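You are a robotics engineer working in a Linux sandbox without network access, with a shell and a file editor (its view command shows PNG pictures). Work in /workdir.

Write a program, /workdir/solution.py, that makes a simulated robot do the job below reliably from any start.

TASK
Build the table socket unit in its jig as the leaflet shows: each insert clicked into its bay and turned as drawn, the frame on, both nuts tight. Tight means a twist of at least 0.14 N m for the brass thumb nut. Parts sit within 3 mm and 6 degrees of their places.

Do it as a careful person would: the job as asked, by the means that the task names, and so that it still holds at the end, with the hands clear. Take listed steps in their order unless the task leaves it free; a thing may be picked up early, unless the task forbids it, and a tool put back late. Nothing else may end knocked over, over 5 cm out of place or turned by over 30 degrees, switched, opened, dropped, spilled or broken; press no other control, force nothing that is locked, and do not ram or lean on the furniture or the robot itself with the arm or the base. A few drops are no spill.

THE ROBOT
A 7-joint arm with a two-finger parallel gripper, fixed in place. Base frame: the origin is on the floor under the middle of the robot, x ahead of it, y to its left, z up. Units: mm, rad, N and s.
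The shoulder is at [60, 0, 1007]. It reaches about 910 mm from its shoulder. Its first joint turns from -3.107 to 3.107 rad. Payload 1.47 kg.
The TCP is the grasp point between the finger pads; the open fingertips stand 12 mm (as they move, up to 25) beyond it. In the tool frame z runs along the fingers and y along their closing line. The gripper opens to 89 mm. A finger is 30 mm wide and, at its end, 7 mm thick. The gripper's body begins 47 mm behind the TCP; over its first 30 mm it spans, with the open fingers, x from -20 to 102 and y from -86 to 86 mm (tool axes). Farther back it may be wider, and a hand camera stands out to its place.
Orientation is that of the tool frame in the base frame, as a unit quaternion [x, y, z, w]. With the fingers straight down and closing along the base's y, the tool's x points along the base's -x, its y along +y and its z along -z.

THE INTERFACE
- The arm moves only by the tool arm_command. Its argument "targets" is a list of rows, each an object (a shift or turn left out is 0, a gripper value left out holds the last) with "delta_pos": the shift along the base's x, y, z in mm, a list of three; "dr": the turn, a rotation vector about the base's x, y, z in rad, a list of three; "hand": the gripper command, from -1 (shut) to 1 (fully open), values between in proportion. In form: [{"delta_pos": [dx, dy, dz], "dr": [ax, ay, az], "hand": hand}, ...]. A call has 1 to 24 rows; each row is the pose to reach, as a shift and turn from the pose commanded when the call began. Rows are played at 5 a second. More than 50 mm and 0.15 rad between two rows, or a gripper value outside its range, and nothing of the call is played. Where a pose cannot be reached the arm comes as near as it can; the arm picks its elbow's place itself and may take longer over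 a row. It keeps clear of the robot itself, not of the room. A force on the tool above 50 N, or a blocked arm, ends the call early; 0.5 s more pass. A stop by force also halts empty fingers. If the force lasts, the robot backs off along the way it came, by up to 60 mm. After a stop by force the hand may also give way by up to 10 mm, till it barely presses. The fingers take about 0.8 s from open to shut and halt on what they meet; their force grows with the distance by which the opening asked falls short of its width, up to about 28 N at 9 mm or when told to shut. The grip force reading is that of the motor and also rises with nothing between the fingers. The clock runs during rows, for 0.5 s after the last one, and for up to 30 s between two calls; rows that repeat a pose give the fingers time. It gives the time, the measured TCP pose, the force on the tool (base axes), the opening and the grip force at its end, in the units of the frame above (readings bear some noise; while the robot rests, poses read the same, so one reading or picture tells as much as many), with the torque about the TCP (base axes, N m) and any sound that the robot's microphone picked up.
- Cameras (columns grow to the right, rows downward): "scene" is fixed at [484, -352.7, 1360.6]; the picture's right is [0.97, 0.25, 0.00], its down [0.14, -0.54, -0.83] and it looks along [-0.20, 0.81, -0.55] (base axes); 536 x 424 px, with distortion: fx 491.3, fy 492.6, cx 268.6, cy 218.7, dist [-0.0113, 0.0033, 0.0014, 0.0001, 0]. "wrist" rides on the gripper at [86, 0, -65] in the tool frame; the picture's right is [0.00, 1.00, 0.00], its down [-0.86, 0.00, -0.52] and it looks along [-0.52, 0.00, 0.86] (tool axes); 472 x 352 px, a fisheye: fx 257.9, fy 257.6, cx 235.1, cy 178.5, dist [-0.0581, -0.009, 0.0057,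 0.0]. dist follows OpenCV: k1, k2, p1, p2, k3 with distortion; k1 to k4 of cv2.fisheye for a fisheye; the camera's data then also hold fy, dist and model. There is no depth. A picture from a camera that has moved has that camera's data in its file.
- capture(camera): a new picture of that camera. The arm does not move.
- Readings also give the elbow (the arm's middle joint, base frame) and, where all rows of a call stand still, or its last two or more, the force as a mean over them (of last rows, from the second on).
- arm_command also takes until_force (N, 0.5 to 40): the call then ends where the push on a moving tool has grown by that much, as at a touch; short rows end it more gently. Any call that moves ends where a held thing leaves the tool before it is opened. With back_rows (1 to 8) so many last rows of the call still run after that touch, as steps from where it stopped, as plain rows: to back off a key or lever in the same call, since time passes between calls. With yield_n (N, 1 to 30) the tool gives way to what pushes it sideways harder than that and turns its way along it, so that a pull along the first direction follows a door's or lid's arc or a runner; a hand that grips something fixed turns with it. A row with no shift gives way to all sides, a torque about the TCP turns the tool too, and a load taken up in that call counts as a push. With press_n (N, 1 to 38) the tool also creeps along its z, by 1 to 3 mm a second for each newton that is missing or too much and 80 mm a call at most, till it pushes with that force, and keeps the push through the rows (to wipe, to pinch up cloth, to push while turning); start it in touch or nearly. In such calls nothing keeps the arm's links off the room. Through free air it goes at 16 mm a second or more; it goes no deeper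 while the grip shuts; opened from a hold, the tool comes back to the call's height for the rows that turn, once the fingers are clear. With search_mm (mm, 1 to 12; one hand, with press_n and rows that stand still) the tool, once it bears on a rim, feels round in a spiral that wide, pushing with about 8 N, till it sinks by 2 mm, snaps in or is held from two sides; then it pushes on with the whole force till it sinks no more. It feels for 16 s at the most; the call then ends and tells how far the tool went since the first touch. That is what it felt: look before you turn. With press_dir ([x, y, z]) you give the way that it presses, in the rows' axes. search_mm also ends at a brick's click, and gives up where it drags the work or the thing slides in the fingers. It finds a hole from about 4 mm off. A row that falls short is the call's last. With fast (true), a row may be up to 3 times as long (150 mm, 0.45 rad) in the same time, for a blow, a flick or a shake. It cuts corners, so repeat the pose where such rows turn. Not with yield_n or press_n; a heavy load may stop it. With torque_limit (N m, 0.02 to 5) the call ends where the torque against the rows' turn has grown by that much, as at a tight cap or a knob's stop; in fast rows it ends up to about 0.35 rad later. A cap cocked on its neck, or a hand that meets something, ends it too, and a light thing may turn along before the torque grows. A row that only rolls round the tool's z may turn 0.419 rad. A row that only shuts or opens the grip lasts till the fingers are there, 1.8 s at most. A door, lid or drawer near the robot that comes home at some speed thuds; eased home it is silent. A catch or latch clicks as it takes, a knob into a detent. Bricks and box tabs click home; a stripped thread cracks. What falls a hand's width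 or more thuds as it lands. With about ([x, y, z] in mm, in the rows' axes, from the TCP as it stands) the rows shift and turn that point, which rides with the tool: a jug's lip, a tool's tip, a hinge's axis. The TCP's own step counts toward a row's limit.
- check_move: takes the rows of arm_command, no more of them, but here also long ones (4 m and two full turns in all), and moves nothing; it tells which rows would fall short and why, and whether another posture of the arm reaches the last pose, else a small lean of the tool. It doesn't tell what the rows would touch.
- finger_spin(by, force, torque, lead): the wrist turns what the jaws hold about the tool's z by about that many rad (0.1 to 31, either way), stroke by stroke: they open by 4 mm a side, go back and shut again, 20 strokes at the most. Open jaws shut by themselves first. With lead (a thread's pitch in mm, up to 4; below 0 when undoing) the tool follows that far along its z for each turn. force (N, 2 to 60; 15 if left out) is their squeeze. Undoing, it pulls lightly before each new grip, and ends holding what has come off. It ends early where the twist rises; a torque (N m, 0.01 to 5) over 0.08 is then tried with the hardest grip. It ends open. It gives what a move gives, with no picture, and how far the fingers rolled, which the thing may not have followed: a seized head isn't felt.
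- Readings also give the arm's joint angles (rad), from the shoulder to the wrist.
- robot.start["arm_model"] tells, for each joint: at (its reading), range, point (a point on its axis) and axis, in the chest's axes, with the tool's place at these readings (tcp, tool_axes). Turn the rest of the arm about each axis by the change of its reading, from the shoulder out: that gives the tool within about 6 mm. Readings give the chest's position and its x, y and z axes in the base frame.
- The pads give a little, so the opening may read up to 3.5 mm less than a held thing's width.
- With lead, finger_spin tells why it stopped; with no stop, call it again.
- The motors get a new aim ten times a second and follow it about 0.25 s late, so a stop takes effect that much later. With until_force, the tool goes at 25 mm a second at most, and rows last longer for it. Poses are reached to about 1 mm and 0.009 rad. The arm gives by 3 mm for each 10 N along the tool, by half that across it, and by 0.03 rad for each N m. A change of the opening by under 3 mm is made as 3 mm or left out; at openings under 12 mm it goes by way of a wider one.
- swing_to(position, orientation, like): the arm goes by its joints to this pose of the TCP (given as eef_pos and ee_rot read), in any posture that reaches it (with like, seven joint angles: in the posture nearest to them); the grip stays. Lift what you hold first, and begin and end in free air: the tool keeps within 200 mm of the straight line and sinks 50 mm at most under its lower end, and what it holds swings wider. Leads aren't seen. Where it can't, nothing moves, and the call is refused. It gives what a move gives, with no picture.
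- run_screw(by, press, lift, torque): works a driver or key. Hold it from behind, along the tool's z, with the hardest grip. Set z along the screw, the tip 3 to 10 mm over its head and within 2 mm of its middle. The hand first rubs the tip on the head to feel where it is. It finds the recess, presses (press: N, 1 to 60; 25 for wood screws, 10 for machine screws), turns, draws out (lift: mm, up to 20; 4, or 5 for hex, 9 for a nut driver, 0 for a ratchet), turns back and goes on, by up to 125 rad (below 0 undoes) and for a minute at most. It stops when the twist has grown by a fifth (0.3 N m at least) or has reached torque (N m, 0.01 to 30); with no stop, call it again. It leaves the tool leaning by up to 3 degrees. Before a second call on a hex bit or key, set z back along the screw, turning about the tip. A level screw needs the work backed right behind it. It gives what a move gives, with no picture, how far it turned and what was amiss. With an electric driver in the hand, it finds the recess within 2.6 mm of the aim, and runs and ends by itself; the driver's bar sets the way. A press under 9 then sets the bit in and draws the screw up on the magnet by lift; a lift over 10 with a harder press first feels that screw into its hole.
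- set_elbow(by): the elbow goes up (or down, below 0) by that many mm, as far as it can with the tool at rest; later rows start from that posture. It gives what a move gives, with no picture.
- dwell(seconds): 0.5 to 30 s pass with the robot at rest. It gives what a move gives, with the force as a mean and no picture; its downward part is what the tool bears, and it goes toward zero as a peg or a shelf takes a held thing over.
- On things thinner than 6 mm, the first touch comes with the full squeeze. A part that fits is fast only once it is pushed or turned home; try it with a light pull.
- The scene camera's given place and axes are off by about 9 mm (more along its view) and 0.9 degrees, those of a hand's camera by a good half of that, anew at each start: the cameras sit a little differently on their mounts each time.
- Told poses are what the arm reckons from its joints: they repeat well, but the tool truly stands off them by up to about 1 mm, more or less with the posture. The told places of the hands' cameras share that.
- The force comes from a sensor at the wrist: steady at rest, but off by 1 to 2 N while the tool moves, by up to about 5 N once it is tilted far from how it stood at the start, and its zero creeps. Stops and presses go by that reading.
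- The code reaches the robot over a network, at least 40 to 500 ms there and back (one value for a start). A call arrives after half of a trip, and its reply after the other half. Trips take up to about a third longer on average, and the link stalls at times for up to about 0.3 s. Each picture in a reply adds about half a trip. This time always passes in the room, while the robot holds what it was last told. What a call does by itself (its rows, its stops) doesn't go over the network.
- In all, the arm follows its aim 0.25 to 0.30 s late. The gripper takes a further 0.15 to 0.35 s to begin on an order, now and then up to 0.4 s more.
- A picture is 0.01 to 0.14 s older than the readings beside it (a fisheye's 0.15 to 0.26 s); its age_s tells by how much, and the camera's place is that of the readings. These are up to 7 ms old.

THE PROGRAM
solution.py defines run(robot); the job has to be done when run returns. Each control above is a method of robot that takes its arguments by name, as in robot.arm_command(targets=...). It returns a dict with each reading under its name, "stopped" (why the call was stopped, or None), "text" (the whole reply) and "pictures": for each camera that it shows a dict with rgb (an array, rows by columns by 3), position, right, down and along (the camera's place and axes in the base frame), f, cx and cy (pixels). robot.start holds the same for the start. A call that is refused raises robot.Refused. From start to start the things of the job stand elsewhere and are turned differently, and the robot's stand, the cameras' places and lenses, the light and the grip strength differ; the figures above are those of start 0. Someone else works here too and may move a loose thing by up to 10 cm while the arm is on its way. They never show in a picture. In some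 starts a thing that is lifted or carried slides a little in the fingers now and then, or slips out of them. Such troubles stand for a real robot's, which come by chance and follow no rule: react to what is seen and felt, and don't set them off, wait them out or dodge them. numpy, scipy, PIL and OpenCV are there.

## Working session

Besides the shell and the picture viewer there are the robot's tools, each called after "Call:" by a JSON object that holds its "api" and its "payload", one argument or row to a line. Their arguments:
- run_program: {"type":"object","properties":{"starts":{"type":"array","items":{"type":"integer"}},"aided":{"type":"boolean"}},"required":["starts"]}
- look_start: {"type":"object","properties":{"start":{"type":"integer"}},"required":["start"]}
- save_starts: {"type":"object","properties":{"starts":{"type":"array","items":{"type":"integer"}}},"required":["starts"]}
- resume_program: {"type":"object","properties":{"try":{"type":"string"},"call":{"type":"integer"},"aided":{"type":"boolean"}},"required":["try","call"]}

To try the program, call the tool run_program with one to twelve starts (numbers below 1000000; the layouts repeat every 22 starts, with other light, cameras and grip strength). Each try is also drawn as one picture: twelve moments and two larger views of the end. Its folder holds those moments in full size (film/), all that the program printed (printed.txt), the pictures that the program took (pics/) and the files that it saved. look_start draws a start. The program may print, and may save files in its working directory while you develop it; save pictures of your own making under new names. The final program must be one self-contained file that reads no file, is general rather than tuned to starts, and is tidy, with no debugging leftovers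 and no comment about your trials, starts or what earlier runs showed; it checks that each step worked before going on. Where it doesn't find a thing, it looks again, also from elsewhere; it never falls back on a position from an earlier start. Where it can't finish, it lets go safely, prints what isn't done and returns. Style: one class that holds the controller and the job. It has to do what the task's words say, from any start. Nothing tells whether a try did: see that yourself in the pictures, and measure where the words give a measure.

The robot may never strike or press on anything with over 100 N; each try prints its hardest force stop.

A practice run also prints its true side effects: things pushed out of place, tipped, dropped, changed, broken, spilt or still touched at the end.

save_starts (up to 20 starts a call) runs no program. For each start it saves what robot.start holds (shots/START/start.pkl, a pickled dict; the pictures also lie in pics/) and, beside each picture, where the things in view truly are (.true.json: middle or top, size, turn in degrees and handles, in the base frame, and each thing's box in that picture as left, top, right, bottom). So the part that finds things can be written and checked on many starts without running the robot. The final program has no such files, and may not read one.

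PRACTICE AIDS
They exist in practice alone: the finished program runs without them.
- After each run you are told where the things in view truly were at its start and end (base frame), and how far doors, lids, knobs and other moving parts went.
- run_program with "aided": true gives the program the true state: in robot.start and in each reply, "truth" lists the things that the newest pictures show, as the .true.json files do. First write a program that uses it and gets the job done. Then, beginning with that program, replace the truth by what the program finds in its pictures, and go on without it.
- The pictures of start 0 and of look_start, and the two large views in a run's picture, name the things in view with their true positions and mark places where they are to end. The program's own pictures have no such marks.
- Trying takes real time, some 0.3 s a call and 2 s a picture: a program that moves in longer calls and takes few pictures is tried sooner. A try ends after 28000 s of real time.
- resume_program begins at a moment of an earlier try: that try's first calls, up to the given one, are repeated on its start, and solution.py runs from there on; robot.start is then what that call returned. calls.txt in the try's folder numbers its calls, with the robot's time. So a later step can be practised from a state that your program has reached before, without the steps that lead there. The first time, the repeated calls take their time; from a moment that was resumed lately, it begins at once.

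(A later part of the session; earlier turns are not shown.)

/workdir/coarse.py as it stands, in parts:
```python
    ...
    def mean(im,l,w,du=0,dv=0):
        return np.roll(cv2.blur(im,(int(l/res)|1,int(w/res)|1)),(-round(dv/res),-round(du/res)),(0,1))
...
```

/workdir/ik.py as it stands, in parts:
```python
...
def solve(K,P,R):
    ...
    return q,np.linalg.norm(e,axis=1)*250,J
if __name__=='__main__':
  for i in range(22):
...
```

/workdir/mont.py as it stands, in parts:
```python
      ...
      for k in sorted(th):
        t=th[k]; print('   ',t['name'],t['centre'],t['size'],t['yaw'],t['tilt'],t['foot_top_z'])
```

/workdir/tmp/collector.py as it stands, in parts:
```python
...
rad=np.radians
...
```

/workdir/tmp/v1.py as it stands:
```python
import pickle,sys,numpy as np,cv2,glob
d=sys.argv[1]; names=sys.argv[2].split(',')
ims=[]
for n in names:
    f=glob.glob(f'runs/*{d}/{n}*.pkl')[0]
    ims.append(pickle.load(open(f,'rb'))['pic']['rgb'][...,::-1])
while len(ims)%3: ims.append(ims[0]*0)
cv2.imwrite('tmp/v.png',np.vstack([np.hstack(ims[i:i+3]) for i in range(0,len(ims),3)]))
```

View /workdir/tmp/v.png

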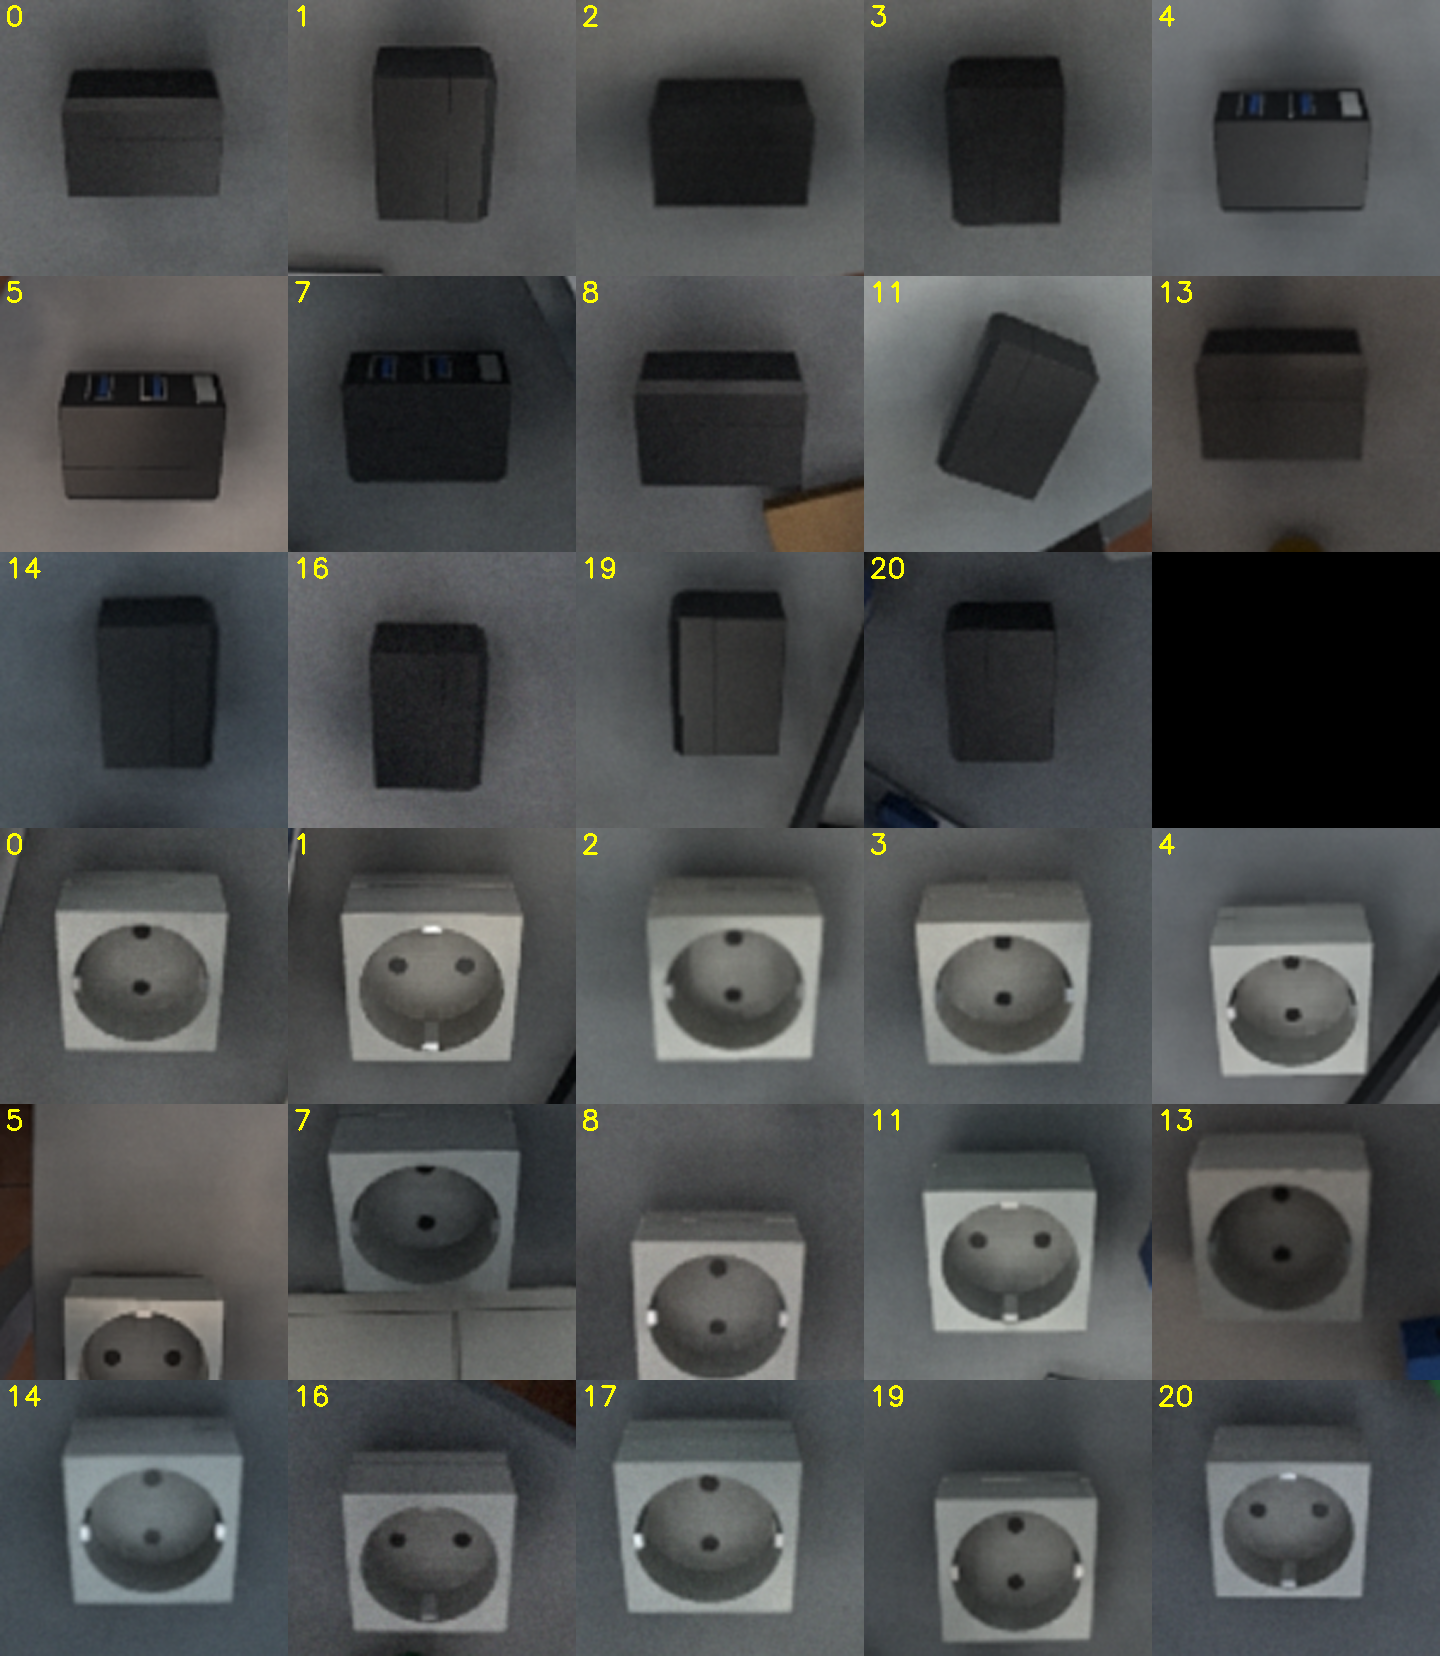

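```bash
cd /workdir && python tmp/v1.py 012_start7 p_white,p_black,p_green,p_brass_thumb_nut0,p_brass_thumb_nut1,p_face; cp tmp/v.png tmp/va.png; grep -h -i "refused\|no view" runs/01[12]*/printed.txt | head; python - <<'E'
import pickle,numpy as np
t=pickle.load(open('runs/012_start7/things.pkl','rb'))
H=t['socket housing'];a=np.radians(H['yaw']);R=np.array([[np.cos(a),np.sin(a)],[-np.sin(a),np.cos(a)]])
for k,v in t.items(): print(k,(R@(np.array(v['centre'][:2])-H['centre'][:2])).round(),v['centre'][2],v['yaw']-H['yaw'])
p=pickle.load(open('runs/012_start7/p_white_mains_insert.pkl','rb'))['pic']
print(R@(p['position'][:2]-H['centre'][:2]),p['position'][2],R@p['along'][:2])
E
cat runs/012_start7/calls.txt | cut -c1-220 | tail -42 | head -30
```

```text
no view yellow video insert
no view black charging insert
face frame [ -36. -145.] 746.0 -25.0
white mains insert [-60.  99.] 756.0 -88.0
black charging insert [58. 80.] 751.0 -29.0
blue network insert [-235.   35.] 751.0 -30.0
yellow video insert [-225.  -94.] 751.0 269.0
green audio insert [-162.   85.] 751.0 146.0
red mains insert [ 146. -140.] 756.0 156.0
brass thumb nut0 [229.  91.] 747.0 -57.0
brass thumb nut1 [276. 140.] 747.0 193.0
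nut board [245.  30.] 747.0 0.0
leaking brown cell [540. -30.] 762.0 0.0
cell rest [540. -30.] 750.0 0.0
socket housing [0. 0.] 773.0 0.0
leaflet [ 25. 248.] 873.0 3.0
[-57.    1.8] 899.7 [-0.0227  0.658 ]
18 30.4 s arm_command
19 30.6 s capture
20 36.1 s swing_to
21 37.5 s arm_command
22 37.7 s capture
23 38.9 s arm_command
24 40.6 s arm_command
25 43.1 s swing_to
26 44.4 s arm_command
27 44.5 s capture
28 46.3 s arm_command
29 51.1 s swing_to
30 52.4 s arm_command
31 52.6 s capture
32 54.3 s arm_command
33 58.4 s swing_to
34 60.5 s arm_command
35 60.7 s capture
36 62.5 s arm_command
37 66.6 s swing_to
38 67.9 s arm_command
39 68.1 s capture
40 69.8 s arm_command
41 75.7 s swing_to
42 77.0 s arm_command
43 77.1 s capture
44 78.2 s arm_command
45 80.7 s swing_to
46 82.0 s arm_command
47 82.2 s capture
```

View /workdir/tmp/va.png

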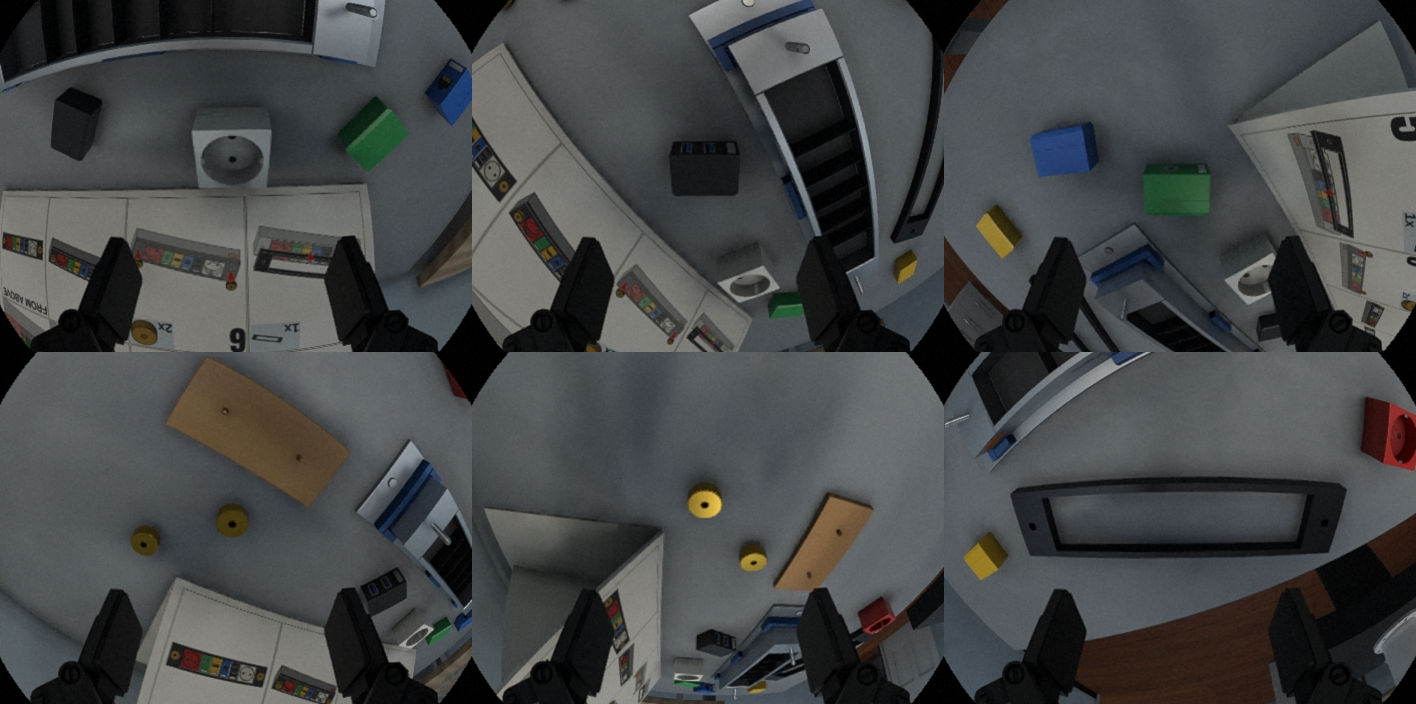

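```bash
cd /workdir && mkdir -p src && cat > src/a_head.py <<'E'
"""Builds the table socket unit in its jig: six inserts, the face frame, two thumb nuts.

Lengths are in mm, angles in rad.  A pose is a pair (R, p) in the robot's base frame.
"""
from itertools import product
from types import SimpleNamespace as Record

import cv2
import numpy as np
from scipy.spatial.transform import Rotation

X, Y, Z = np.eye(3)
E
cat > src/b_geom.py <<'E'


# ------------------------------------------------------------------ geometry

def unit(v):
    return v / (np.linalg.norm(v, axis=-1, keepdims=True) + 1e-12)


def wrap(angle):
    return (angle + np.pi) % (2 * np.pi) - np.pi


def bearing(v):
    return np.arctan2(v[..., 1], v[..., 0])


def spin(axis, angle):
    """Rotation matrices about one unit axis, for an angle or an array of angles."""
    k = np.cross(np.eye(3), axis)
    a = np.asarray(angle, float)[..., None, None]
    return np.eye(3) + np.sin(a) * k + (1 - np.cos(a)) * (k @ k)


def turned(vector):
    return Rotation.from_rotvec(vector).as_matrix()


def turn_of(R):
    return Rotation.from_matrix(R).as_rotvec()


def flipped(R):
    return np.swapaxes(R, -1, -2)


def apply(R, v):
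    return (R @ np.asarray(v, float)[..., None])[..., 0]


def tool_axes(yaw, tilt=0.0):
    """Fingers down, the camera's side towards yaw; a tilt above 0 swings the camera to the top."""
    return spin(Z, yaw) @ spin(Y, -np.asarray(tilt)) @ np.diag([1.0, -1.0, -1.0])


def block(low, high, R=np.eye(3), p=np.zeros(3)):
    """An oriented box (axes, middle, half size) from two corners given in the pose (R, p)."""
    low, high = np.array(low, float), np.array(high, float)
    return R, p + R @ (low + high) / 2, np.abs(high - low) / 2


def gap_between(Ra, ca, ha, Rb, cb, hb):
    """How far oriented boxes are apart at least; below 0 they overlap.  Broadcasts."""
    a, b = np.broadcast_arrays(flipped(Ra), flipped(Rb))
    across = np.cross(a[..., :, None, :], b[..., None, :, :]).reshape(a.shape[:-2] + (9, 3))
    axes = np.concatenate([a, b, unit(across + 1e-6 * Z)], -2)
    reach = apply(np.abs(axes @ Ra), ha) + apply(np.abs(axes @ Rb), hb)
    return (np.abs(apply(axes, cb - ca)) - reach).max(-1)
E
cat > src/c_shape.py <<'E'


# ------------------------------------------------------------------ outlines
# An outline is an array of edge samples, each with five vectors: the point, the edge's
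# direction, the normals of the two faces that meet there, and the way into the first face.
# With equal normals the edge is drawn on a face; a normal shorter than 1 marks a rounded side.

def edge(a, b, normal, other, inward, spacing=4.0):
    a, b = np.array(a, float), np.array(b, float)
    count = int(np.clip(np.linalg.norm(b - a) / spacing, 1, 30))
    return [[a + (b - a) * (k + 0.7) / (count + 0.4), unit(b - a), normal, other, inward]
            for k in range(count)]


def loop(corners, z, normal, sides=True, hole=False):
    """The rim of a level face, corners anticlockwise; a hole has the face on its outside."""
    samples = []
    for a, b in zip(corners, np.roll(corners, -1, 0)):
        inward = np.cross(Z, unit(np.append(b - a, 0))) * (-1 if hole else 1)
        samples += edge([*a, z], [*b, z], normal, -inward if sides else normal, inward)
    return samples


def rectangle(length, width):
    return np.array([[1, 1], [-1, 1], [-1, -1], [1, -1]]) * [length / 2, width / 2]


def circle(diameter, count=20):
    a = np.arange(count) * 2 * np.pi / count
    return np.stack([np.cos(a), np.sin(a)], 1) * diameter / 2 / np.cos(np.pi / count)


def prism(corners, height, foot=0.0, rounded=False):
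    """An upright prism about its middle, its lower edges chamfered by foot."""
    inset = corners - foot * np.sign(corners)
    samples = loop(corners, height / 2, Z) + loop(inset, -height / 2, -Z)
    normals = np.cross(unit(np.pad(np.roll(corners, -1, 0) - corners, ((0, 0), (0, 1)))), Z)
    for corner, one, other in zip(corners, normals, np.roll(normals, 1, 0)):
        samples += edge([*corner, 2 * foot - height / 2], [*corner, height / 2], one,
                        other * (0.5 if rounded else 1), np.cross(Z, one))
    return samples
E
cat > src/d_view.py <<'E'


# ------------------------------------------------------------------ pictures

def make_view(picture):
    tone = cv2.GaussianBlur(np.log(picture['rgb'].astype(np.float32) + 12), (0, 0), 0.7)
    axes = np.array([picture['right'], picture['down'], picture['along']], float).T
    return Record(tone=tone, axes=axes, place=np.array(picture['position'], float),
                  focal=np.array([picture['f'], picture.get('fy', picture['f'])]),
                  centre=np.array([picture['cx'], picture['cy']]),
                  dist=np.pad(picture.get('dist', [0.0]), (0, 5)),
                  fisheye=picture.get('model') == 'fisheye', mount=np.zeros(6),
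                  clear=np.ones(tone.shape[:2], np.float32))


def camera_pose(view):
    """The told pose of the camera, corrected by how it truly sits on its mount."""
    return view.axes @ turned(view.mount[3:]), view.place + view.axes @ view.mount[:3]


def project(view, points):
    R, p = camera_pose(view)
    local, k = (points - p) @ R, view.dist
    flat, depth = local[..., :2], local[..., 2:]
    if view.fisheye:
        radius = np.linalg.norm(flat, axis=-1, keepdims=True) + 1e-9
        angle = np.arctan2(radius, depth)
        s = np.minimum(angle * angle, 1.7)
        flat = flat / radius * angle * (1 + s * (k[0] + s * (k[1] + s * (k[2] + s * k[3]))))
    else:
        flat = flat / np.maximum(depth, 1.0)
        s = np.minimum((flat * flat).sum(-1, keepdims=True), 1.5)
        flat = flat * (1 + s * (k[0] + s * (k[1] + s * k[4])))
    return flat * view.focal + view.centre


def sample(image, pixels):
    """The image at fractional pixels; 0 outside it."""
    flat = np.clip(pixels, -9, 9000).reshape(-1, 2).astype(np.float32)
    grid = np.pad(flat, ((0, 1000 - len(flat) % 1000), (0, 0))).reshape(-1, 1000, 2)
    values = cv2.remap(image, grid, None, cv2.INTER_LINEAR)
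    return values.reshape(grid.size // 2, -1)[:len(flat)].reshape(pixels.shape[:-1] + image.shape[2:])


def trace(view, outline, R, p):
    """Where an outline's samples fall in a picture, for one pose or many.

    Gives the pixels, the picture direction across each edge towards the lit face, which
    samples show, and which of them part the thing from its background.
    """
    point, along, one, other, inward = (outline[:, k] @ flipped(R) for k in range(5))
    point = point + p[..., None, :]
    sight = unit(camera_pose(view)[1] - point)
    first, second = (one * sight).sum(-1), (other * sight).sum(-1)
    pixels = project(view, point)
    across = unit(project(view, point + along) - pixels)[..., ::-1] * [1, -1]
    into = np.where((first > second)[..., None], -other, -one)
    drawn = (outline[:, 2] * outline[:, 3]).sum(-1) > 0.99
    into = np.where(drawn[:, None], inward, into)
    across *= np.sign(((project(view, point + into) - pixels) * across).sum(-1, keepdims=True))
    border = np.minimum(first, second) < 0.02
    shows = (np.maximum(first, second) > 0.02) & (border | (np.linalg.norm(outline[:, 3], axis=-1) > 0.9))
    shows &= sample(view.clear, pixels) > 0.99
    return pixels, across, shows, border | drawn


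def edge_offsets(view, pixels, across, contrast, reach):
    """How far along `across` the nearest fitting step lies from each pixel, and its strength."""
    steps = np.arange(-reach - 1.5, reach + 1.6, 0.5)
    aside = across[:, None, None, ::-1] * [1, -1] * np.array([-1.2, 0, 1.2])[:, None]
    line = pixels[:, None, None] + across[:, None, None] * steps[:, None, None] + aside
    profile = sample(view.tone, line).mean(2)
    slope = profile[:, 4:] - profile[:, :-4]
    signed = np.linalg.norm(contrast, axis=-1, keepdims=True) > 0
    strength = np.where(signed, apply(slope, contrast), np.linalg.norm(slope, axis=-1) * 0.6)
    before, here, after = strength[:, :-2], strength[:, 1:-1], strength[:, 2:]
    merit = np.sqrt(np.maximum(here, 0)) * (here >= before) * (here > after)
    best = (merit * np.exp(-0.5 * (steps[3:-3] / reach) ** 2)).argmax(1)
    before, here, after, merit = (a[np.arange(len(best)), best] for a in (before, here, after, merit))
    shift = 0.25 * (after - before) / np.maximum(2 * here - before - after, 1e-6)
    return steps[3:-3][best] + np.clip(shift, -0.5, 0.5), merit ** 2


def fit(views, outline, contrast, R, p, spread, axes=np.eye(3), reaches=(6, 4, 3, 2, 2), mount=None):
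    """Moves a pose till the outline lies on the pictures' edges.

    spread is how far the pose may be off, along and about `axes`.  With `mount`, the
    array that the views share, the camera's seat on the hand is fitted too.
    Gives the pose and the share of the outline that lies on an edge.
    """
    spread = np.array(list(spread) + ([] if mount is None else [3, 3, 3, 0.007, 0.007, 0.007]))
    state = np.zeros(len(spread))
    if mount is not None:
        state[6:] = mount / spread[6:]

    def pose(s):
        if mount is not None:
            mount[:] = (s * spread)[6:]
        return turned(axes @ (s * spread)[3:6]) @ R, p + axes @ (s * spread)[:3]

    share = 0.0
    for reach in reaches:
        slopes, misses, weights = [], [], []
        for view in views:
            pixels, across, shows, border = trace(view, outline, *pose(state))
            if shows.sum() < 6:
                continue
            miss, strength = edge_offsets(view, pixels[shows], across[shows],
                                          border[shows, None] * contrast, reach)
            columns = []
            for nudge in np.eye(len(state)) * 0.01:
                Rn, pn = pose(state + nudge)
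                moved = project(view, outline[shows, 0] @ Rn.T + pn) - pixels[shows]
                columns.append((moved * across[shows]).sum(1) * 100)
            slopes.append(np.array(columns).T)
            misses.append(miss)
            weights.append(strength ** 2 / (strength ** 2 + 0.05 ** 2))
        if not slopes:
            break
        slope, miss, weight = map(np.concatenate, (slopes, misses, weights))
        step = np.zeros(len(state))
        for _ in range(5):
            trust = weight / (1 + ((miss - slope @ step) / (0.25 * reach)) ** 2)
            step = np.linalg.solve((slope.T * trust) @ slope + np.eye(len(state)),
                                   (slope.T * trust) @ miss - state)
        state += step
        share = float(np.mean(weight * (np.abs(miss - slope @ step) < 1.2)))
    return (*pose(state), share)
E
cat > data.py <<'E'
import glob,pickle,numpy as np
np.set_printoptions(suppress=True,linewidth=200,precision=2)
def load_src(*names):
    g={}
    exec(compile(''.join(open(f).read() for f in sorted(glob.glob('/workdir/src/*.py')) if not names or f.split('/')[-1][0] in names),'src','exec'),g); return g
DIRS=sorted([d for d in glob.glob('/workdir/runs/01[1-3]_start*') if glob.glob(d+'/things.pkl')],key=lambda s:int(s.split('start')[-1]))
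def num(d): return int(d.split('start')[-1])
def shot(d,n):
    f=glob.glob(f'{d}/{n}*.pkl'); return pickle.load(open(f[0],'rb')) if f else None
def things(d): return pickle.load(open(d+'/things.pkl','rb'))
E
cat > t_cal.py <<'E'
from data import *
globals().update(load_src())
import sys,time
def cal(d,L,W,dz,names=('s0','s1','s2','c0','c1','c2','c3'),sz=20):
    H=things(d)['socket housing']; mount=np.zeros(6)
    V=[make_view(shot(d,n)['pic']) for n in names]
    for v in V:
        v.mount=mount; v.clear[228:]=0
    out=np.array(loop(rectangle(L,W),dz,Z,sides=False,hole=True))
    R=spin(Z,np.radians(H['yaw'])); p=np.array([*H['centre'][:2],779.])
    R2,p2,s=fit(V,out,np.ones(3)/1.732,R,p,[10,10,sz,.002,.002,.05],reaches=(12,10,8,6,4,3,2,2,2),mount=mount)
    res=[]
    for v in V:
        px,ac,sh,b=trace(v,out,R2,p2)
        m,st=edge_offsets(v,px,ac,np.ones((len(px),3))/1.732,2)
        mm=np.linalg.norm(project(v,(out[:,0]+out[:,4])@R2.T+p2)-px,axis=1)
        res.append([np.median((m/mm)[sh&(out[:,4]@a>0.9)]) if (sh&(out[:,4]@a>0.9)).any() else np.nan for a in (X,-X,Y,-Y)])
    return R.T@(p2-p),np.degrees(turn_of(R2@R.T)),mount,s,np.array(res)
if __name__=='__main__':
  A=[];B=[]
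  for d in DIRS:
    t=time.time(); dp,dr,m,s,res=cal(d,193,45.6,-1.5); A.append(res); B.append(dp)
    print(num(d),dp,dr,m[:3],np.degrees(m[3:]),round(s,2),round(time.time()-t,1))
  print(np.nanmean(A,0),np.nanstd(A,0),np.mean(B,0),np.std(B,0))
E
python t_cal.py 2>&1 | tail -40
```

```text
/workdir/t_cal.py:24: RuntimeWarning: Mean of empty slice
  print(np.nanmean(A,0),np.nanstd(A,0),np.mean(B,0),np.std(B,0))
numpy/lib/_nanfunctions_impl.py:2015: RuntimeWarning: Degrees of freedom <= 0 for slice.
  var = nanvar(a, axis=axis, dtype=dtype, out=out, ddof=ddof,
0 [-0.07 -0.08  1.1 ] [-0.05 -0.04 -0.03] [ 0.8   0.17 -5.97] [-0.77 -0.06 -0.25] 0.93 0.2
1 [-0.61 -0.35  2.05] [-0.04 -0.05  0.05] [-0.5   2.08  2.91] [ 0.03  0.36 -0.24] 0.93 0.2
2 [-0.81 -0.24 -2.59] [0.04 0.01 0.05] [-2.47 -1.02  0.57] [ 0.44 -0.28  0.09] 0.95 0.2
3 [-1.63  0.5   0.99] [-0.01  0.02  0.06] [ 1.   -0.16 -3.26] [0.09 0.06 0.71] 0.94 0.2
4 [ 1.52  1.87 -1.77] [-0.01  0.   -0.18] [  0.13  -6.76 -12.02] [0.02 0.26 0.79] 0.96 0.2
5 [-1.55  1.89  2.14] [-0.01 -0.04  0.04] [-0.78 -4.22 -2.35] [ 0.27  0.64 -0.21] 0.94 0.2
7 [-1.09 -1.42  2.36] [-0.05  0.01  0.07] [ 2.57 -0.42  0.29] [-0.2  -0.33  0.48] 0.93 0.2
8 [ 0.43 -0.54  2.76] [-0.05 -0.05 -0.05] [0.63 0.77 3.  ] [ 0.19  0.16 -0.52] 0.93 0.2
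11 [-0.17  1.68 -1.01] [-0.   -0.    0.06] [-0.5  -0.05 -2.23] [ 0.01 -0.26  0.18] 0.95 0.2
13 [-0.75  1.17 -0.04] [-0.02 -0.02  0.07] [4.72 4.87 4.55] [-0.29 -0.28 -0.42] 0.91 0.2
14 [ 0.46 -0.74 -0.8 ] [-0.04 -0.01 -0.05] [-1.96  1.6   1.5 ] [ 0.04 -0.2   0.47] 0.88 0.2
16 [-0.69 -0.13  0.32] [-0.03 -0.01  0.04] [ 1.31 -4.44 -3.12] [ 0.24  0.03 -0.28] 0.96 0.2
17 [-1.56  0.42  3.62] [-0.04 -0.01  0.07] [5.48 2.48 5.76] [-0.1  -0.45  0.49] 0.92 0.2
19 [-0.58 -0.35 -1.72] [-0.02 -0.   -0.08] [-4.    2.04 -3.96] [-0.46  0.7   0.26] 0.93 0.2
20 [-0.43  1.45 -3.22] [-0.04 -0.   -0.05] [  3.22  -0.28 -10.13] [-0.53 -0.26 -0.03] 0.93 0.2
[[-0.56 -1.92 -0.24 -0.31]
 [-0.97 -0.42 -0.15 -0.13]
 [-3.3  -1.02 -0.54 -0.5 ]
 [ 0.08 -0.04  0.14 -0.02]
 [-0.65   nan  0.25  0.31]
 [-0.04 -0.31  0.08  0.12]
 [  nan -1.06  0.15  0.61]] [[0.54 0.41 0.14 0.27]
 [0.41 0.31 0.25 0.2 ]
 [0.88 0.86 0.34 0.37]
 [0.11 0.16 0.06 0.08]
 [0.23  nan 0.13 0.1 ]
 [0.07 0.25 0.09 0.06]
 [ nan 0.37 0.13 0.2 ]] [-0.5   0.34  0.28] [0.83 1.01 2.02]
```

```bash
cd /workdir && python - <<'E'
import re
s=open('src/d_view.py').read()
s=s.replace("tone = cv2.GaussianBlur(np.log(picture['rgb'].astype(np.float32) + 12), (0, 0), 0.7)","tone = cv2.GaussianBlur(picture['rgb'].astype(np.float32) + 12, (0, 0), 0.7)")
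s=s.replace("slope = profile[:, 4:] - profile[:, :-4]","slope = (profile[:, 4:] - profile[:, :-4]) / (profile.mean(1, keepdims=True) + 1)")
open('src/d_view.py','w').write(s)
s=open('t_cal.py').read()
s=s.replace("cal(d,193,45.6,-1.5)","cal(d,*map(float,sys.argv[1:4]),sz=float(sys.argv[4]))").replace("    print(num(d),dp","    if len(sys.argv)>5: print(num(d),dp").replace("print(np.nanmean(A,0),np.nanstd(A,0),","print(np.hstack([np.nanmean(A,0),np.nanstd(A,0)]),")
open('t_cal.py','w').write(s)
E
for a in "193 45.6 -1.5 20" "193.5 46.3 -1.5 20" "193 46 -3 20" "194 46.5 0 20"; do echo $a; python -W ignore t_cal.py $a; done;  python -W ignore t_cal.py 193.5 46.3 -1.5 0.2 v
```

```text
193 45.6 -1.5 20
[[-1.92 -0.82  0.09  0.08  1.49  0.53  0.13  0.17]
 [-0.7  -1.01  0.25  0.2   0.37  0.28  0.2   0.22]
 [-1.16 -3.44 -0.14 -0.11  0.89  1.49  0.17  0.3 ]
 [-0.11 -0.77  0.16  0.24  0.14  0.74  0.09  0.11]
 [-0.27   nan  0.65  0.26  0.24   nan  0.24  0.15]
 [ 0.01 -2.13  0.    0.06  0.1   0.75  0.09  0.08]
 [  nan -1.46  0.17  1.     nan  0.4   0.1   0.28]] [-1.04  0.24  0.75] [0.85 0.99 1.84]
193.5 46.3 -1.5 20
[[-0.89 -1.4  -0.15 -0.18  0.64  0.41  0.11  0.2 ]
 [-0.88 -0.4  -0.02 -0.06  0.37  0.28  0.21  0.17]
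 [-2.6  -1.69 -0.4  -0.34  0.75  1.11  0.22  0.29]
 [ 0.2   0.04  0.1   0.05  0.13  0.13  0.05  0.06]
 [-0.62   nan  0.3   0.35  0.22   nan  0.13  0.14]
 [-0.03 -0.78 -0.13 -0.01  0.08  0.32  0.13  0.06]
 [  nan -1.19  0.2   0.73   nan  0.41  0.13  0.16]] [-0.59  0.27  0.18] [0.82 1.01 1.91]
193 46 -3 20
[[-1.06 -0.98 -0.04 -0.07  0.71  0.39  0.11  0.18]
 [-0.73 -0.51  0.09  0.06  0.36  0.29  0.22  0.2 ]
 [-1.85 -2.52 -0.31 -0.25  0.81  1.29  0.21  0.3 ]
 [ 0.07 -0.05  0.14  0.13  0.13  0.12  0.05  0.06]
 [-0.47   nan  0.45  0.32  0.23   nan  0.15  0.15]
 [-0.03 -1.04 -0.08  0.03  0.08  0.4   0.13  0.06]
 [  nan -1.12  0.19  0.85   nan  0.41  0.12  0.16]] [-0.63  0.26  1.8 ] [0.83 1.   1.86]
194 46.5 0 20
[[-0.68 -1.79 -0.22 -0.24  0.56  0.41  0.11  0.22]
 [-1.1  -0.4  -0.09 -0.12  0.44  0.29  0.22  0.16]
 [-3.23 -1.18 -0.47 -0.39  0.72  0.97  0.23  0.28]
 [ 0.24  0.09  0.08  0.01  0.14  0.14  0.04  0.06]
 [-0.78   nan  0.23  0.38  0.25   nan  0.13  0.13]
 [-0.03 -0.64 -0.14 -0.03  0.1   0.31  0.14  0.06]
 [  nan -1.3   0.19  0.7    nan  0.36  0.13  0.16]] [-0.57  0.29 -1.34] [0.81 1.01 1.95]
0 [-0.17 -0.16  0.02] [-0.06 -0.03 -0.01] [ 0.79 -1.38 -4.36] [-1.02 -0.06 -0.25] 0.96 0.2
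1 [-0.62 -0.4   0.04] [-0.05 -0.04  0.02] [-0.48 -0.33  5.12] [-0.35  0.35 -0.25] 0.94 0.2
2 [-0.89 -0.38 -0.04] [0.02 0.05 0.13] [-2.54  1.29 -0.24] [ 0.83 -0.26  0.1 ] 0.96 0.2
3 [-1.71  0.4   0.01] [-0.02  0.03  0.02] [ 1.25 -1.52 -1.46] [-0.1  -0.02  0.69] 0.94 0.2
4 [ 1.37  1.77 -0.04] [-0.03  0.01 -0.15] [  0.41  -5.12 -12.49] [0.28 0.19 0.78] 0.96 0.2
5 [-1.49  1.83  0.05] [-0.  0.  0.] [-0.79 -6.81 -0.1 ] [-0.15  0.64 -0.21] 0.93 0.2
7 [-1.19 -1.45  0.05] [-0.04  0.03  0.04] [ 2.46 -3.16  3.01] [-0.62 -0.32  0.49] 0.97 0.2
8 [ 0.35 -0.62  0.05] [-0.05 -0.02 -0.07] [ 0.41 -2.43  6.14] [-0.31  0.2  -0.52] 0.95 0.2
11 [-0.23  1.61 -0.03] [-0.   -0.01  0.07] [-0.48  0.62 -2.28] [ 0.12 -0.26  0.17] 0.97 0.2
13 [-0.82  1.12 -0.01] [-0.06 -0.05  0.04] [4.6  4.51 5.68] [-0.32 -0.26 -0.41] 0.92 0.2
14 [ 0.51 -0.79 -0.02] [-0.06 -0.01 -0.02] [-1.99  2.15  1.8 ] [ 0.15 -0.19  0.51] 0.87 0.2
16 [-0.81 -0.2   0.01] [-0.03  0.01  0.07] [ 1.44 -5.11 -1.8 ] [ 0.16 -0.02 -0.3 ] 0.99 0.2
17 [-1.75  0.35  0.07] [-0.06 -0.01  0.01] [ 5.4  -1.67  9.49] [-0.76 -0.46  0.49] 0.93 0.2
19 [-0.62 -0.42 -0.04] [-0.04  0.01 -0.07] [-3.75  3.57 -4.31] [-0.19  0.64  0.25] 0.94 0.2
20 [-0.69  1.39 -0.07] [-0.07 -0.02 -0.01] [  3.4    2.98 -11.47] [ 0.01 -0.31 -0.04] 0.94 0.2
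[[-0.89 -1.4  -0.16 -0.18  0.63  0.39  0.11  0.16]
 [-0.88 -0.43 -0.02 -0.06  0.37  0.31  0.21  0.17]
 [-2.55 -1.8  -0.41 -0.36  0.74  1.14  0.22  0.26]
 [ 0.2   0.05  0.1   0.05  0.12  0.13  0.05  0.1 ]
 [-0.61   nan  0.3   0.35  0.23   nan  0.14  0.13]
 [-0.03 -0.74 -0.11 -0.01  0.08  0.39  0.12  0.07]
 [  nan -1.19  0.19  0.75   nan  0.39  0.13  0.17]] [-0.58  0.27  0.  ] [0.83 1.   0.04]
```

```bash
cd /workdir && sed -i 's/\[3, 3, 3, 0.007, 0.007, 0.007\]/[3, 3, 6, 0.007, 0.007, 0.007]/' src/d_view.py && cp src/d_view.py tmp/d_view.bak && for g in 1.5 2.2; do sed "s/profile = sample(view.tone, line).mean(2)/profile = (sample(view.tone, line)-11).clip(0).mean(2)/; s/slope = (profile\[:, 4:\] - profile\[:, :-4\]) \/ (profile.mean(1, keepdims=True) + 1)/slope = (profile[:, 4:] - profile[:, :-4]) \/ (profile.mean(1, keepdims=True) + 1)\/$g/; s/picture\['rgb'\].astype(np.float32) + 12/picture['rgb'].astype(np.float32)**$g+12/" tmp/d_view.bak > src/d_view.py; echo $g; python -W ignore t_cal.py 194 46.5 -1.5 0.2; done; cp tmp/d_view.bak src/d_view.py
```

```text
1.5
[[-1.03 -1.3  -0.04 -0.06  0.81  0.44  0.1   0.13]
 [-1.   -0.46  0.09  0.04  0.42  0.34  0.21  0.2 ]
 [-2.32 -2.2  -0.27 -0.21  0.73  1.31  0.17  0.22]
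 [ 0.03 -0.11  0.16  0.27  0.12  0.09  0.07  0.11]
 [-0.64   nan  0.51  0.34  0.22   nan  0.15  0.16]
 [-0.02 -1.1  -0.11  0.01  0.08  0.42  0.13  0.06]
 [  nan -1.34  0.18  0.9    nan  0.35  0.11  0.16]] [-0.68  0.26  0.01] [0.88 1.01 0.03]
2.2
[[-1.51 -0.79  0.12  0.07  1.35  0.42  0.12  0.13]
 [-0.77 -0.68  0.24  0.17  0.34  0.32  0.19  0.2 ]
 [-1.25 -3.32 -0.09 -0.07  0.68  1.35  0.12  0.19]
 [-0.13 -0.56  0.23  0.47  0.14  0.56  0.2   0.19]
 [-0.39   nan  0.73  0.22  0.23   nan  0.22  0.14]
 [ 0.02 -1.68 -0.07  0.03  0.04  0.66  0.16  0.05]
 [  nan -1.24  0.21  0.96   nan  0.72  0.17  0.27]] [-0.96  0.19  0.01] [0.93 1.03 0.03]
```

```bash
cd /workdir && cat > t_cal2.py <<'E'
from data import *
globals().update(load_src())
names=('s1','c0','c1','c2','c3')
D=[]
for d in DIRS:
    V=[make_view(shot(d,n)['pic']) for n in names]; D.append((things(d)['socket housing'],V))
def ev(L,de,W,ds):
    out=np.array(loop(rectangle(L,W),0,Z,sides=False,hole=True))
    out[:,0,2]=np.where(abs(out[:,4,0])>.9,de,ds)
    A=[];B=[];M=[]
    for H,V in D:
        mount=np.zeros(6)
        for v in V: v.mount=mount; v.clear[228:]=0
        R=spin(Z,np.radians(H['yaw'])); p=np.array([*H['centre'][:2],779.])
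        R2,p2,s=fit(V,out,np.ones(3)/1.732,R,p,[10,10,.2,.002,.002,.05],reaches=(12,10,6,4,3,2,2),mount=mount)
        res=[]
        for v in V:
            px,ac,sh,b=trace(v,out,R2,p2)
            m,st=edge_offsets(v,px,ac,np.ones((len(px),3))/1.732,2)
            res.append([np.median(m[sh&(out[:,4]@a>0.9)]) if (sh&(out[:,4]@a>0.9)).any() else np.nan for a in (X,-X,Y,-Y)])
        A.append(res); B.append(R.T@(p2-p)); M.append(mount.copy())
    return np.array(A),np.array(B),np.array(M)
x=np.array([192.3,0,46.3,-1.5])
for it in range(3):
    A,B,M=ev(*x); r=np.nan_to_num(np.nanmean(A,0)).ravel()
    print(x,'rms',np.sqrt(np.nanmean(A**2)).round(3),B.mean(0),B.std(0),M.mean(0)[:3]); 
    if it==2: print(np.nanmean(A,0)); break
    J=np.array([(np.nan_to_num(np.nanmean(ev(*(x+e*.5))[0],0)).ravel()-r)/.5 for e in np.eye(4)]).T
    x=x-np.linalg.solve(J.T@J+0.003*np.eye(4),J.T@r)
E
python -W ignore t_cal2.py
```

```text
[192.3   0.   46.3  -1.5] rms 0.417 [-0.33  0.25  0.01] [0.86 1.01 0.04] [ 0.49 -0.67 -0.6 ]
[191.5   -1.71  46.34  -1.97] rms 0.288 [-0.31  0.15  0.  ] [0.84 1.01 0.03] [ 0.56 -1.51  1.17]
[191.59  -2.21  46.47  -2.71] rms 0.279 [-0.31  0.15  0.02] [0.84 1.01 0.03] [ 0.61 -2.2   1.42]
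[[-0.16 -0.07 -0.14 -0.16]
 [ 0.29  0.33 -0.07 -0.15]
 [ 0.09   nan  0.12  0.24]
 [-0.1  -0.26 -0.34 -0.25]
 [  nan  0.06  0.35  0.37]]
```

```bash
cd /workdir && cat > t_col.py <<'E'
from data import *
globals().update(load_src())
import collections
S=collections.defaultdict(list)
housing=np.array(loop(rectangle(191.6,46.3),-1.5,Z,sides=False,hole=True))
CAL={}
for d in DIRS:
    T=things(d); H=T['socket housing']; mount=np.zeros(6)
    V=[make_view(shot(d,n)['pic']) for n in ('s1','c0','c1','c2','c3')]
    for v in V: v.mount=mount; v.clear[228:]=0
    R=spin(Z,np.radians(H['yaw'])); p=np.array([*H['centre'][:2],779.])
    R2,p2,s=fit(V,housing,np.ones(3)/1.732,R,p,[10,10,.2,.002,.002,.05],reaches=(12,10,6,4,3,2,2),mount=mount)
    CAL[num(d)]=(mount.copy(),R2,p2)
    v=V[0]; g=np.stack(np.meshgrid(np.arange(-300,300,10),np.arange(-220,110,10),[-39]),-1).reshape(-1,3)@R.T+p
    table=np.median(sample(v.tone,project(v,g)),0)
    for k,t in T.items():
        if not any(s in k for s in('insert','thumb','frame','board')): continue
        for n in ('s0','s1','s2','p_'+k.replace(' ','_')):
            sh=shot(d,n)
            if not sh: continue
            v=make_view(sh['pic']); v.mount=mount
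            Rk=spin(Z,np.radians(t['yaw'])); top=np.array([*t['centre'][:2],t['foot_top_z'][1]-(7 if 'board' in k else 0)])
            off={'mains':(18,18),'thumb':(5,5),'frame':(103,15)}; off=[o for s,o in off.items() if s in k]; off=off[0] if off else (8,8)
            px=project(v,top+np.array([[a*off[0],b*off[1],0] for a in(1,-1) for b in(1,-1)])@Rk.T)
            if px[:,1].max()>226 or px.min()<5 or px[:,0].max()>465 or abs(px[:,0]-236).max()>200: continue
            ring=project(v,np.array([*t['centre'][:2],740])+np.pad(circle(110),((0,0),(0,1))))
            loc=np.median(sample(v.tone,ring),0)
            c=np.log(np.median(sample(v.tone,px),0)/table)
            S[k[:5]].append([c[0]-c[1],c[2]-c[1],c.mean()-np.log(loc/table).mean()])
            if 'black' in k: S['table'].append([*(np.log(loc/table)[[0,2]]-np.log(loc/table)[1]),np.log(loc/table).mean()])
pickle.dump(CAL,open('tmp/cal.pkl','wb'))
for k,v in S.items(): print(k,len(v),*np.percentile(v,[0,5,50,95,100],axis=0).T)
for d in DIRS:
    T=things(d); H=T['socket housing']; R=spin(Z,np.radians(H['yaw']))
    L=set()
    for n in ('s0','s1','s2','c0','c1','c3'):
        for t in shot(d,n)['truth']:
            if 'leaflet' in t['name']: L.add((*(R.T@(np.array(t['centre'])-H['centre']))[:2].round().tolist(),t['yaw']-H['yaw'],*t['size']))
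    print(num(d),sorted(L))
E
python -W ignore t_col.py
```

```text
face  23 [-0.04 -0.04 -0.01  0.01  0.02] [0.02 0.02 0.04 0.07 0.07] [-0.78 -0.73 -0.51 -0.4  -0.39]
white 41 [-0.04 -0.02  0.02  0.03  0.03] [-0.06 -0.06 -0.04 -0.01  0.01] [0.39 0.46 0.54 0.61 0.62]
black 36 [-0.03 -0.02  0.01  0.06  0.07] [-0.05 -0.03 -0.    0.03  0.04] [-1.13 -0.96 -0.65 -0.3  -0.27]
table 36 [-0.03 -0.02  0.    0.02  0.03] [-0.02 -0.01  0.    0.04  0.06] [-0.33 -0.14 -0.    0.16  0.2 ]
blue  42 [-0.58 -0.55 -0.45 -0.24 -0.17] [0.34 0.4  0.5  0.53 0.57] [-0.38 -0.36 -0.16  0.02  0.16]
yello 30 [0.15 0.16 0.21 0.23 0.23] [-1.19 -1.18 -1.05 -0.67 -0.64] [-0.1  -0.07 -0.02  0.12  0.17]
green 45 [-0.78 -0.76 -0.65 -0.42 -0.41] [-0.55 -0.54 -0.46 -0.33 -0.3 ] [-0.37 -0.34 -0.21 -0.    0.05]
red m 40 [0.54 0.64 0.85 1.   1.02] [-0.08 -0.08 -0.05 -0.04 -0.02] [-0.68 -0.48 -0.25 -0.03  0.03]
brass 95 [0.01 0.07 0.2  0.26 0.28] [-0.99 -0.96 -0.75 -0.51 -0.17] [-0.77 -0.54 -0.31  0.55  0.72]
nut b 30 [0.24 0.25 0.27 0.28 0.29] [-0.4  -0.39 -0.37 -0.35 -0.35] [-0.16 -0.14 -0.12 -0.08 -0.06]
0 [(43.0, 252.0, 1.0, 420.0, 193.0, 265.0)]
1 [(131.0, 248.0, 2.0, 420.0, 193.0, 265.0)]
2 [(-92.0, 256.0, -1.0, 420.0, 193.0, 265.0)]
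3 [(115.0, 256.0, 3.0, 420.0, 193.0, 265.0)]
4 [(-13.0, 220.0, 6.0, 420.0, 193.0, 265.0)]
5 [(-20.0, 272.0, 2.0, 420.0, 193.0, 265.0)]
7 [(25.0, 248.0, 3.0, 420.0, 193.0, 265.0)]
8 [(30.0, 264.0, -2.0, 420.0, 193.0, 265.0)]
11 [(76.0, 247.0, -4.0, 420.0, 193.0, 265.0)]
13 [(52.0, 209.0, -3.0, 420.0, 193.0, 265.0)]
14 [(-136.0, 186.0, 10.0, 420.0, 193.0, 265.0)]
16 [(-94.0, 254.0, 2.0, 420.0, 193.0, 265.0)]
17 [(-68.0, 245.0, 3.0, 420.0, 193.0, 265.0)]
19 [(62.0, 250.0, 8.0, 420.0, 193.0, 265.0)]
20 [(-95.0, 256.0, -3.0, 420.0, 193.0, 265.0)]
```

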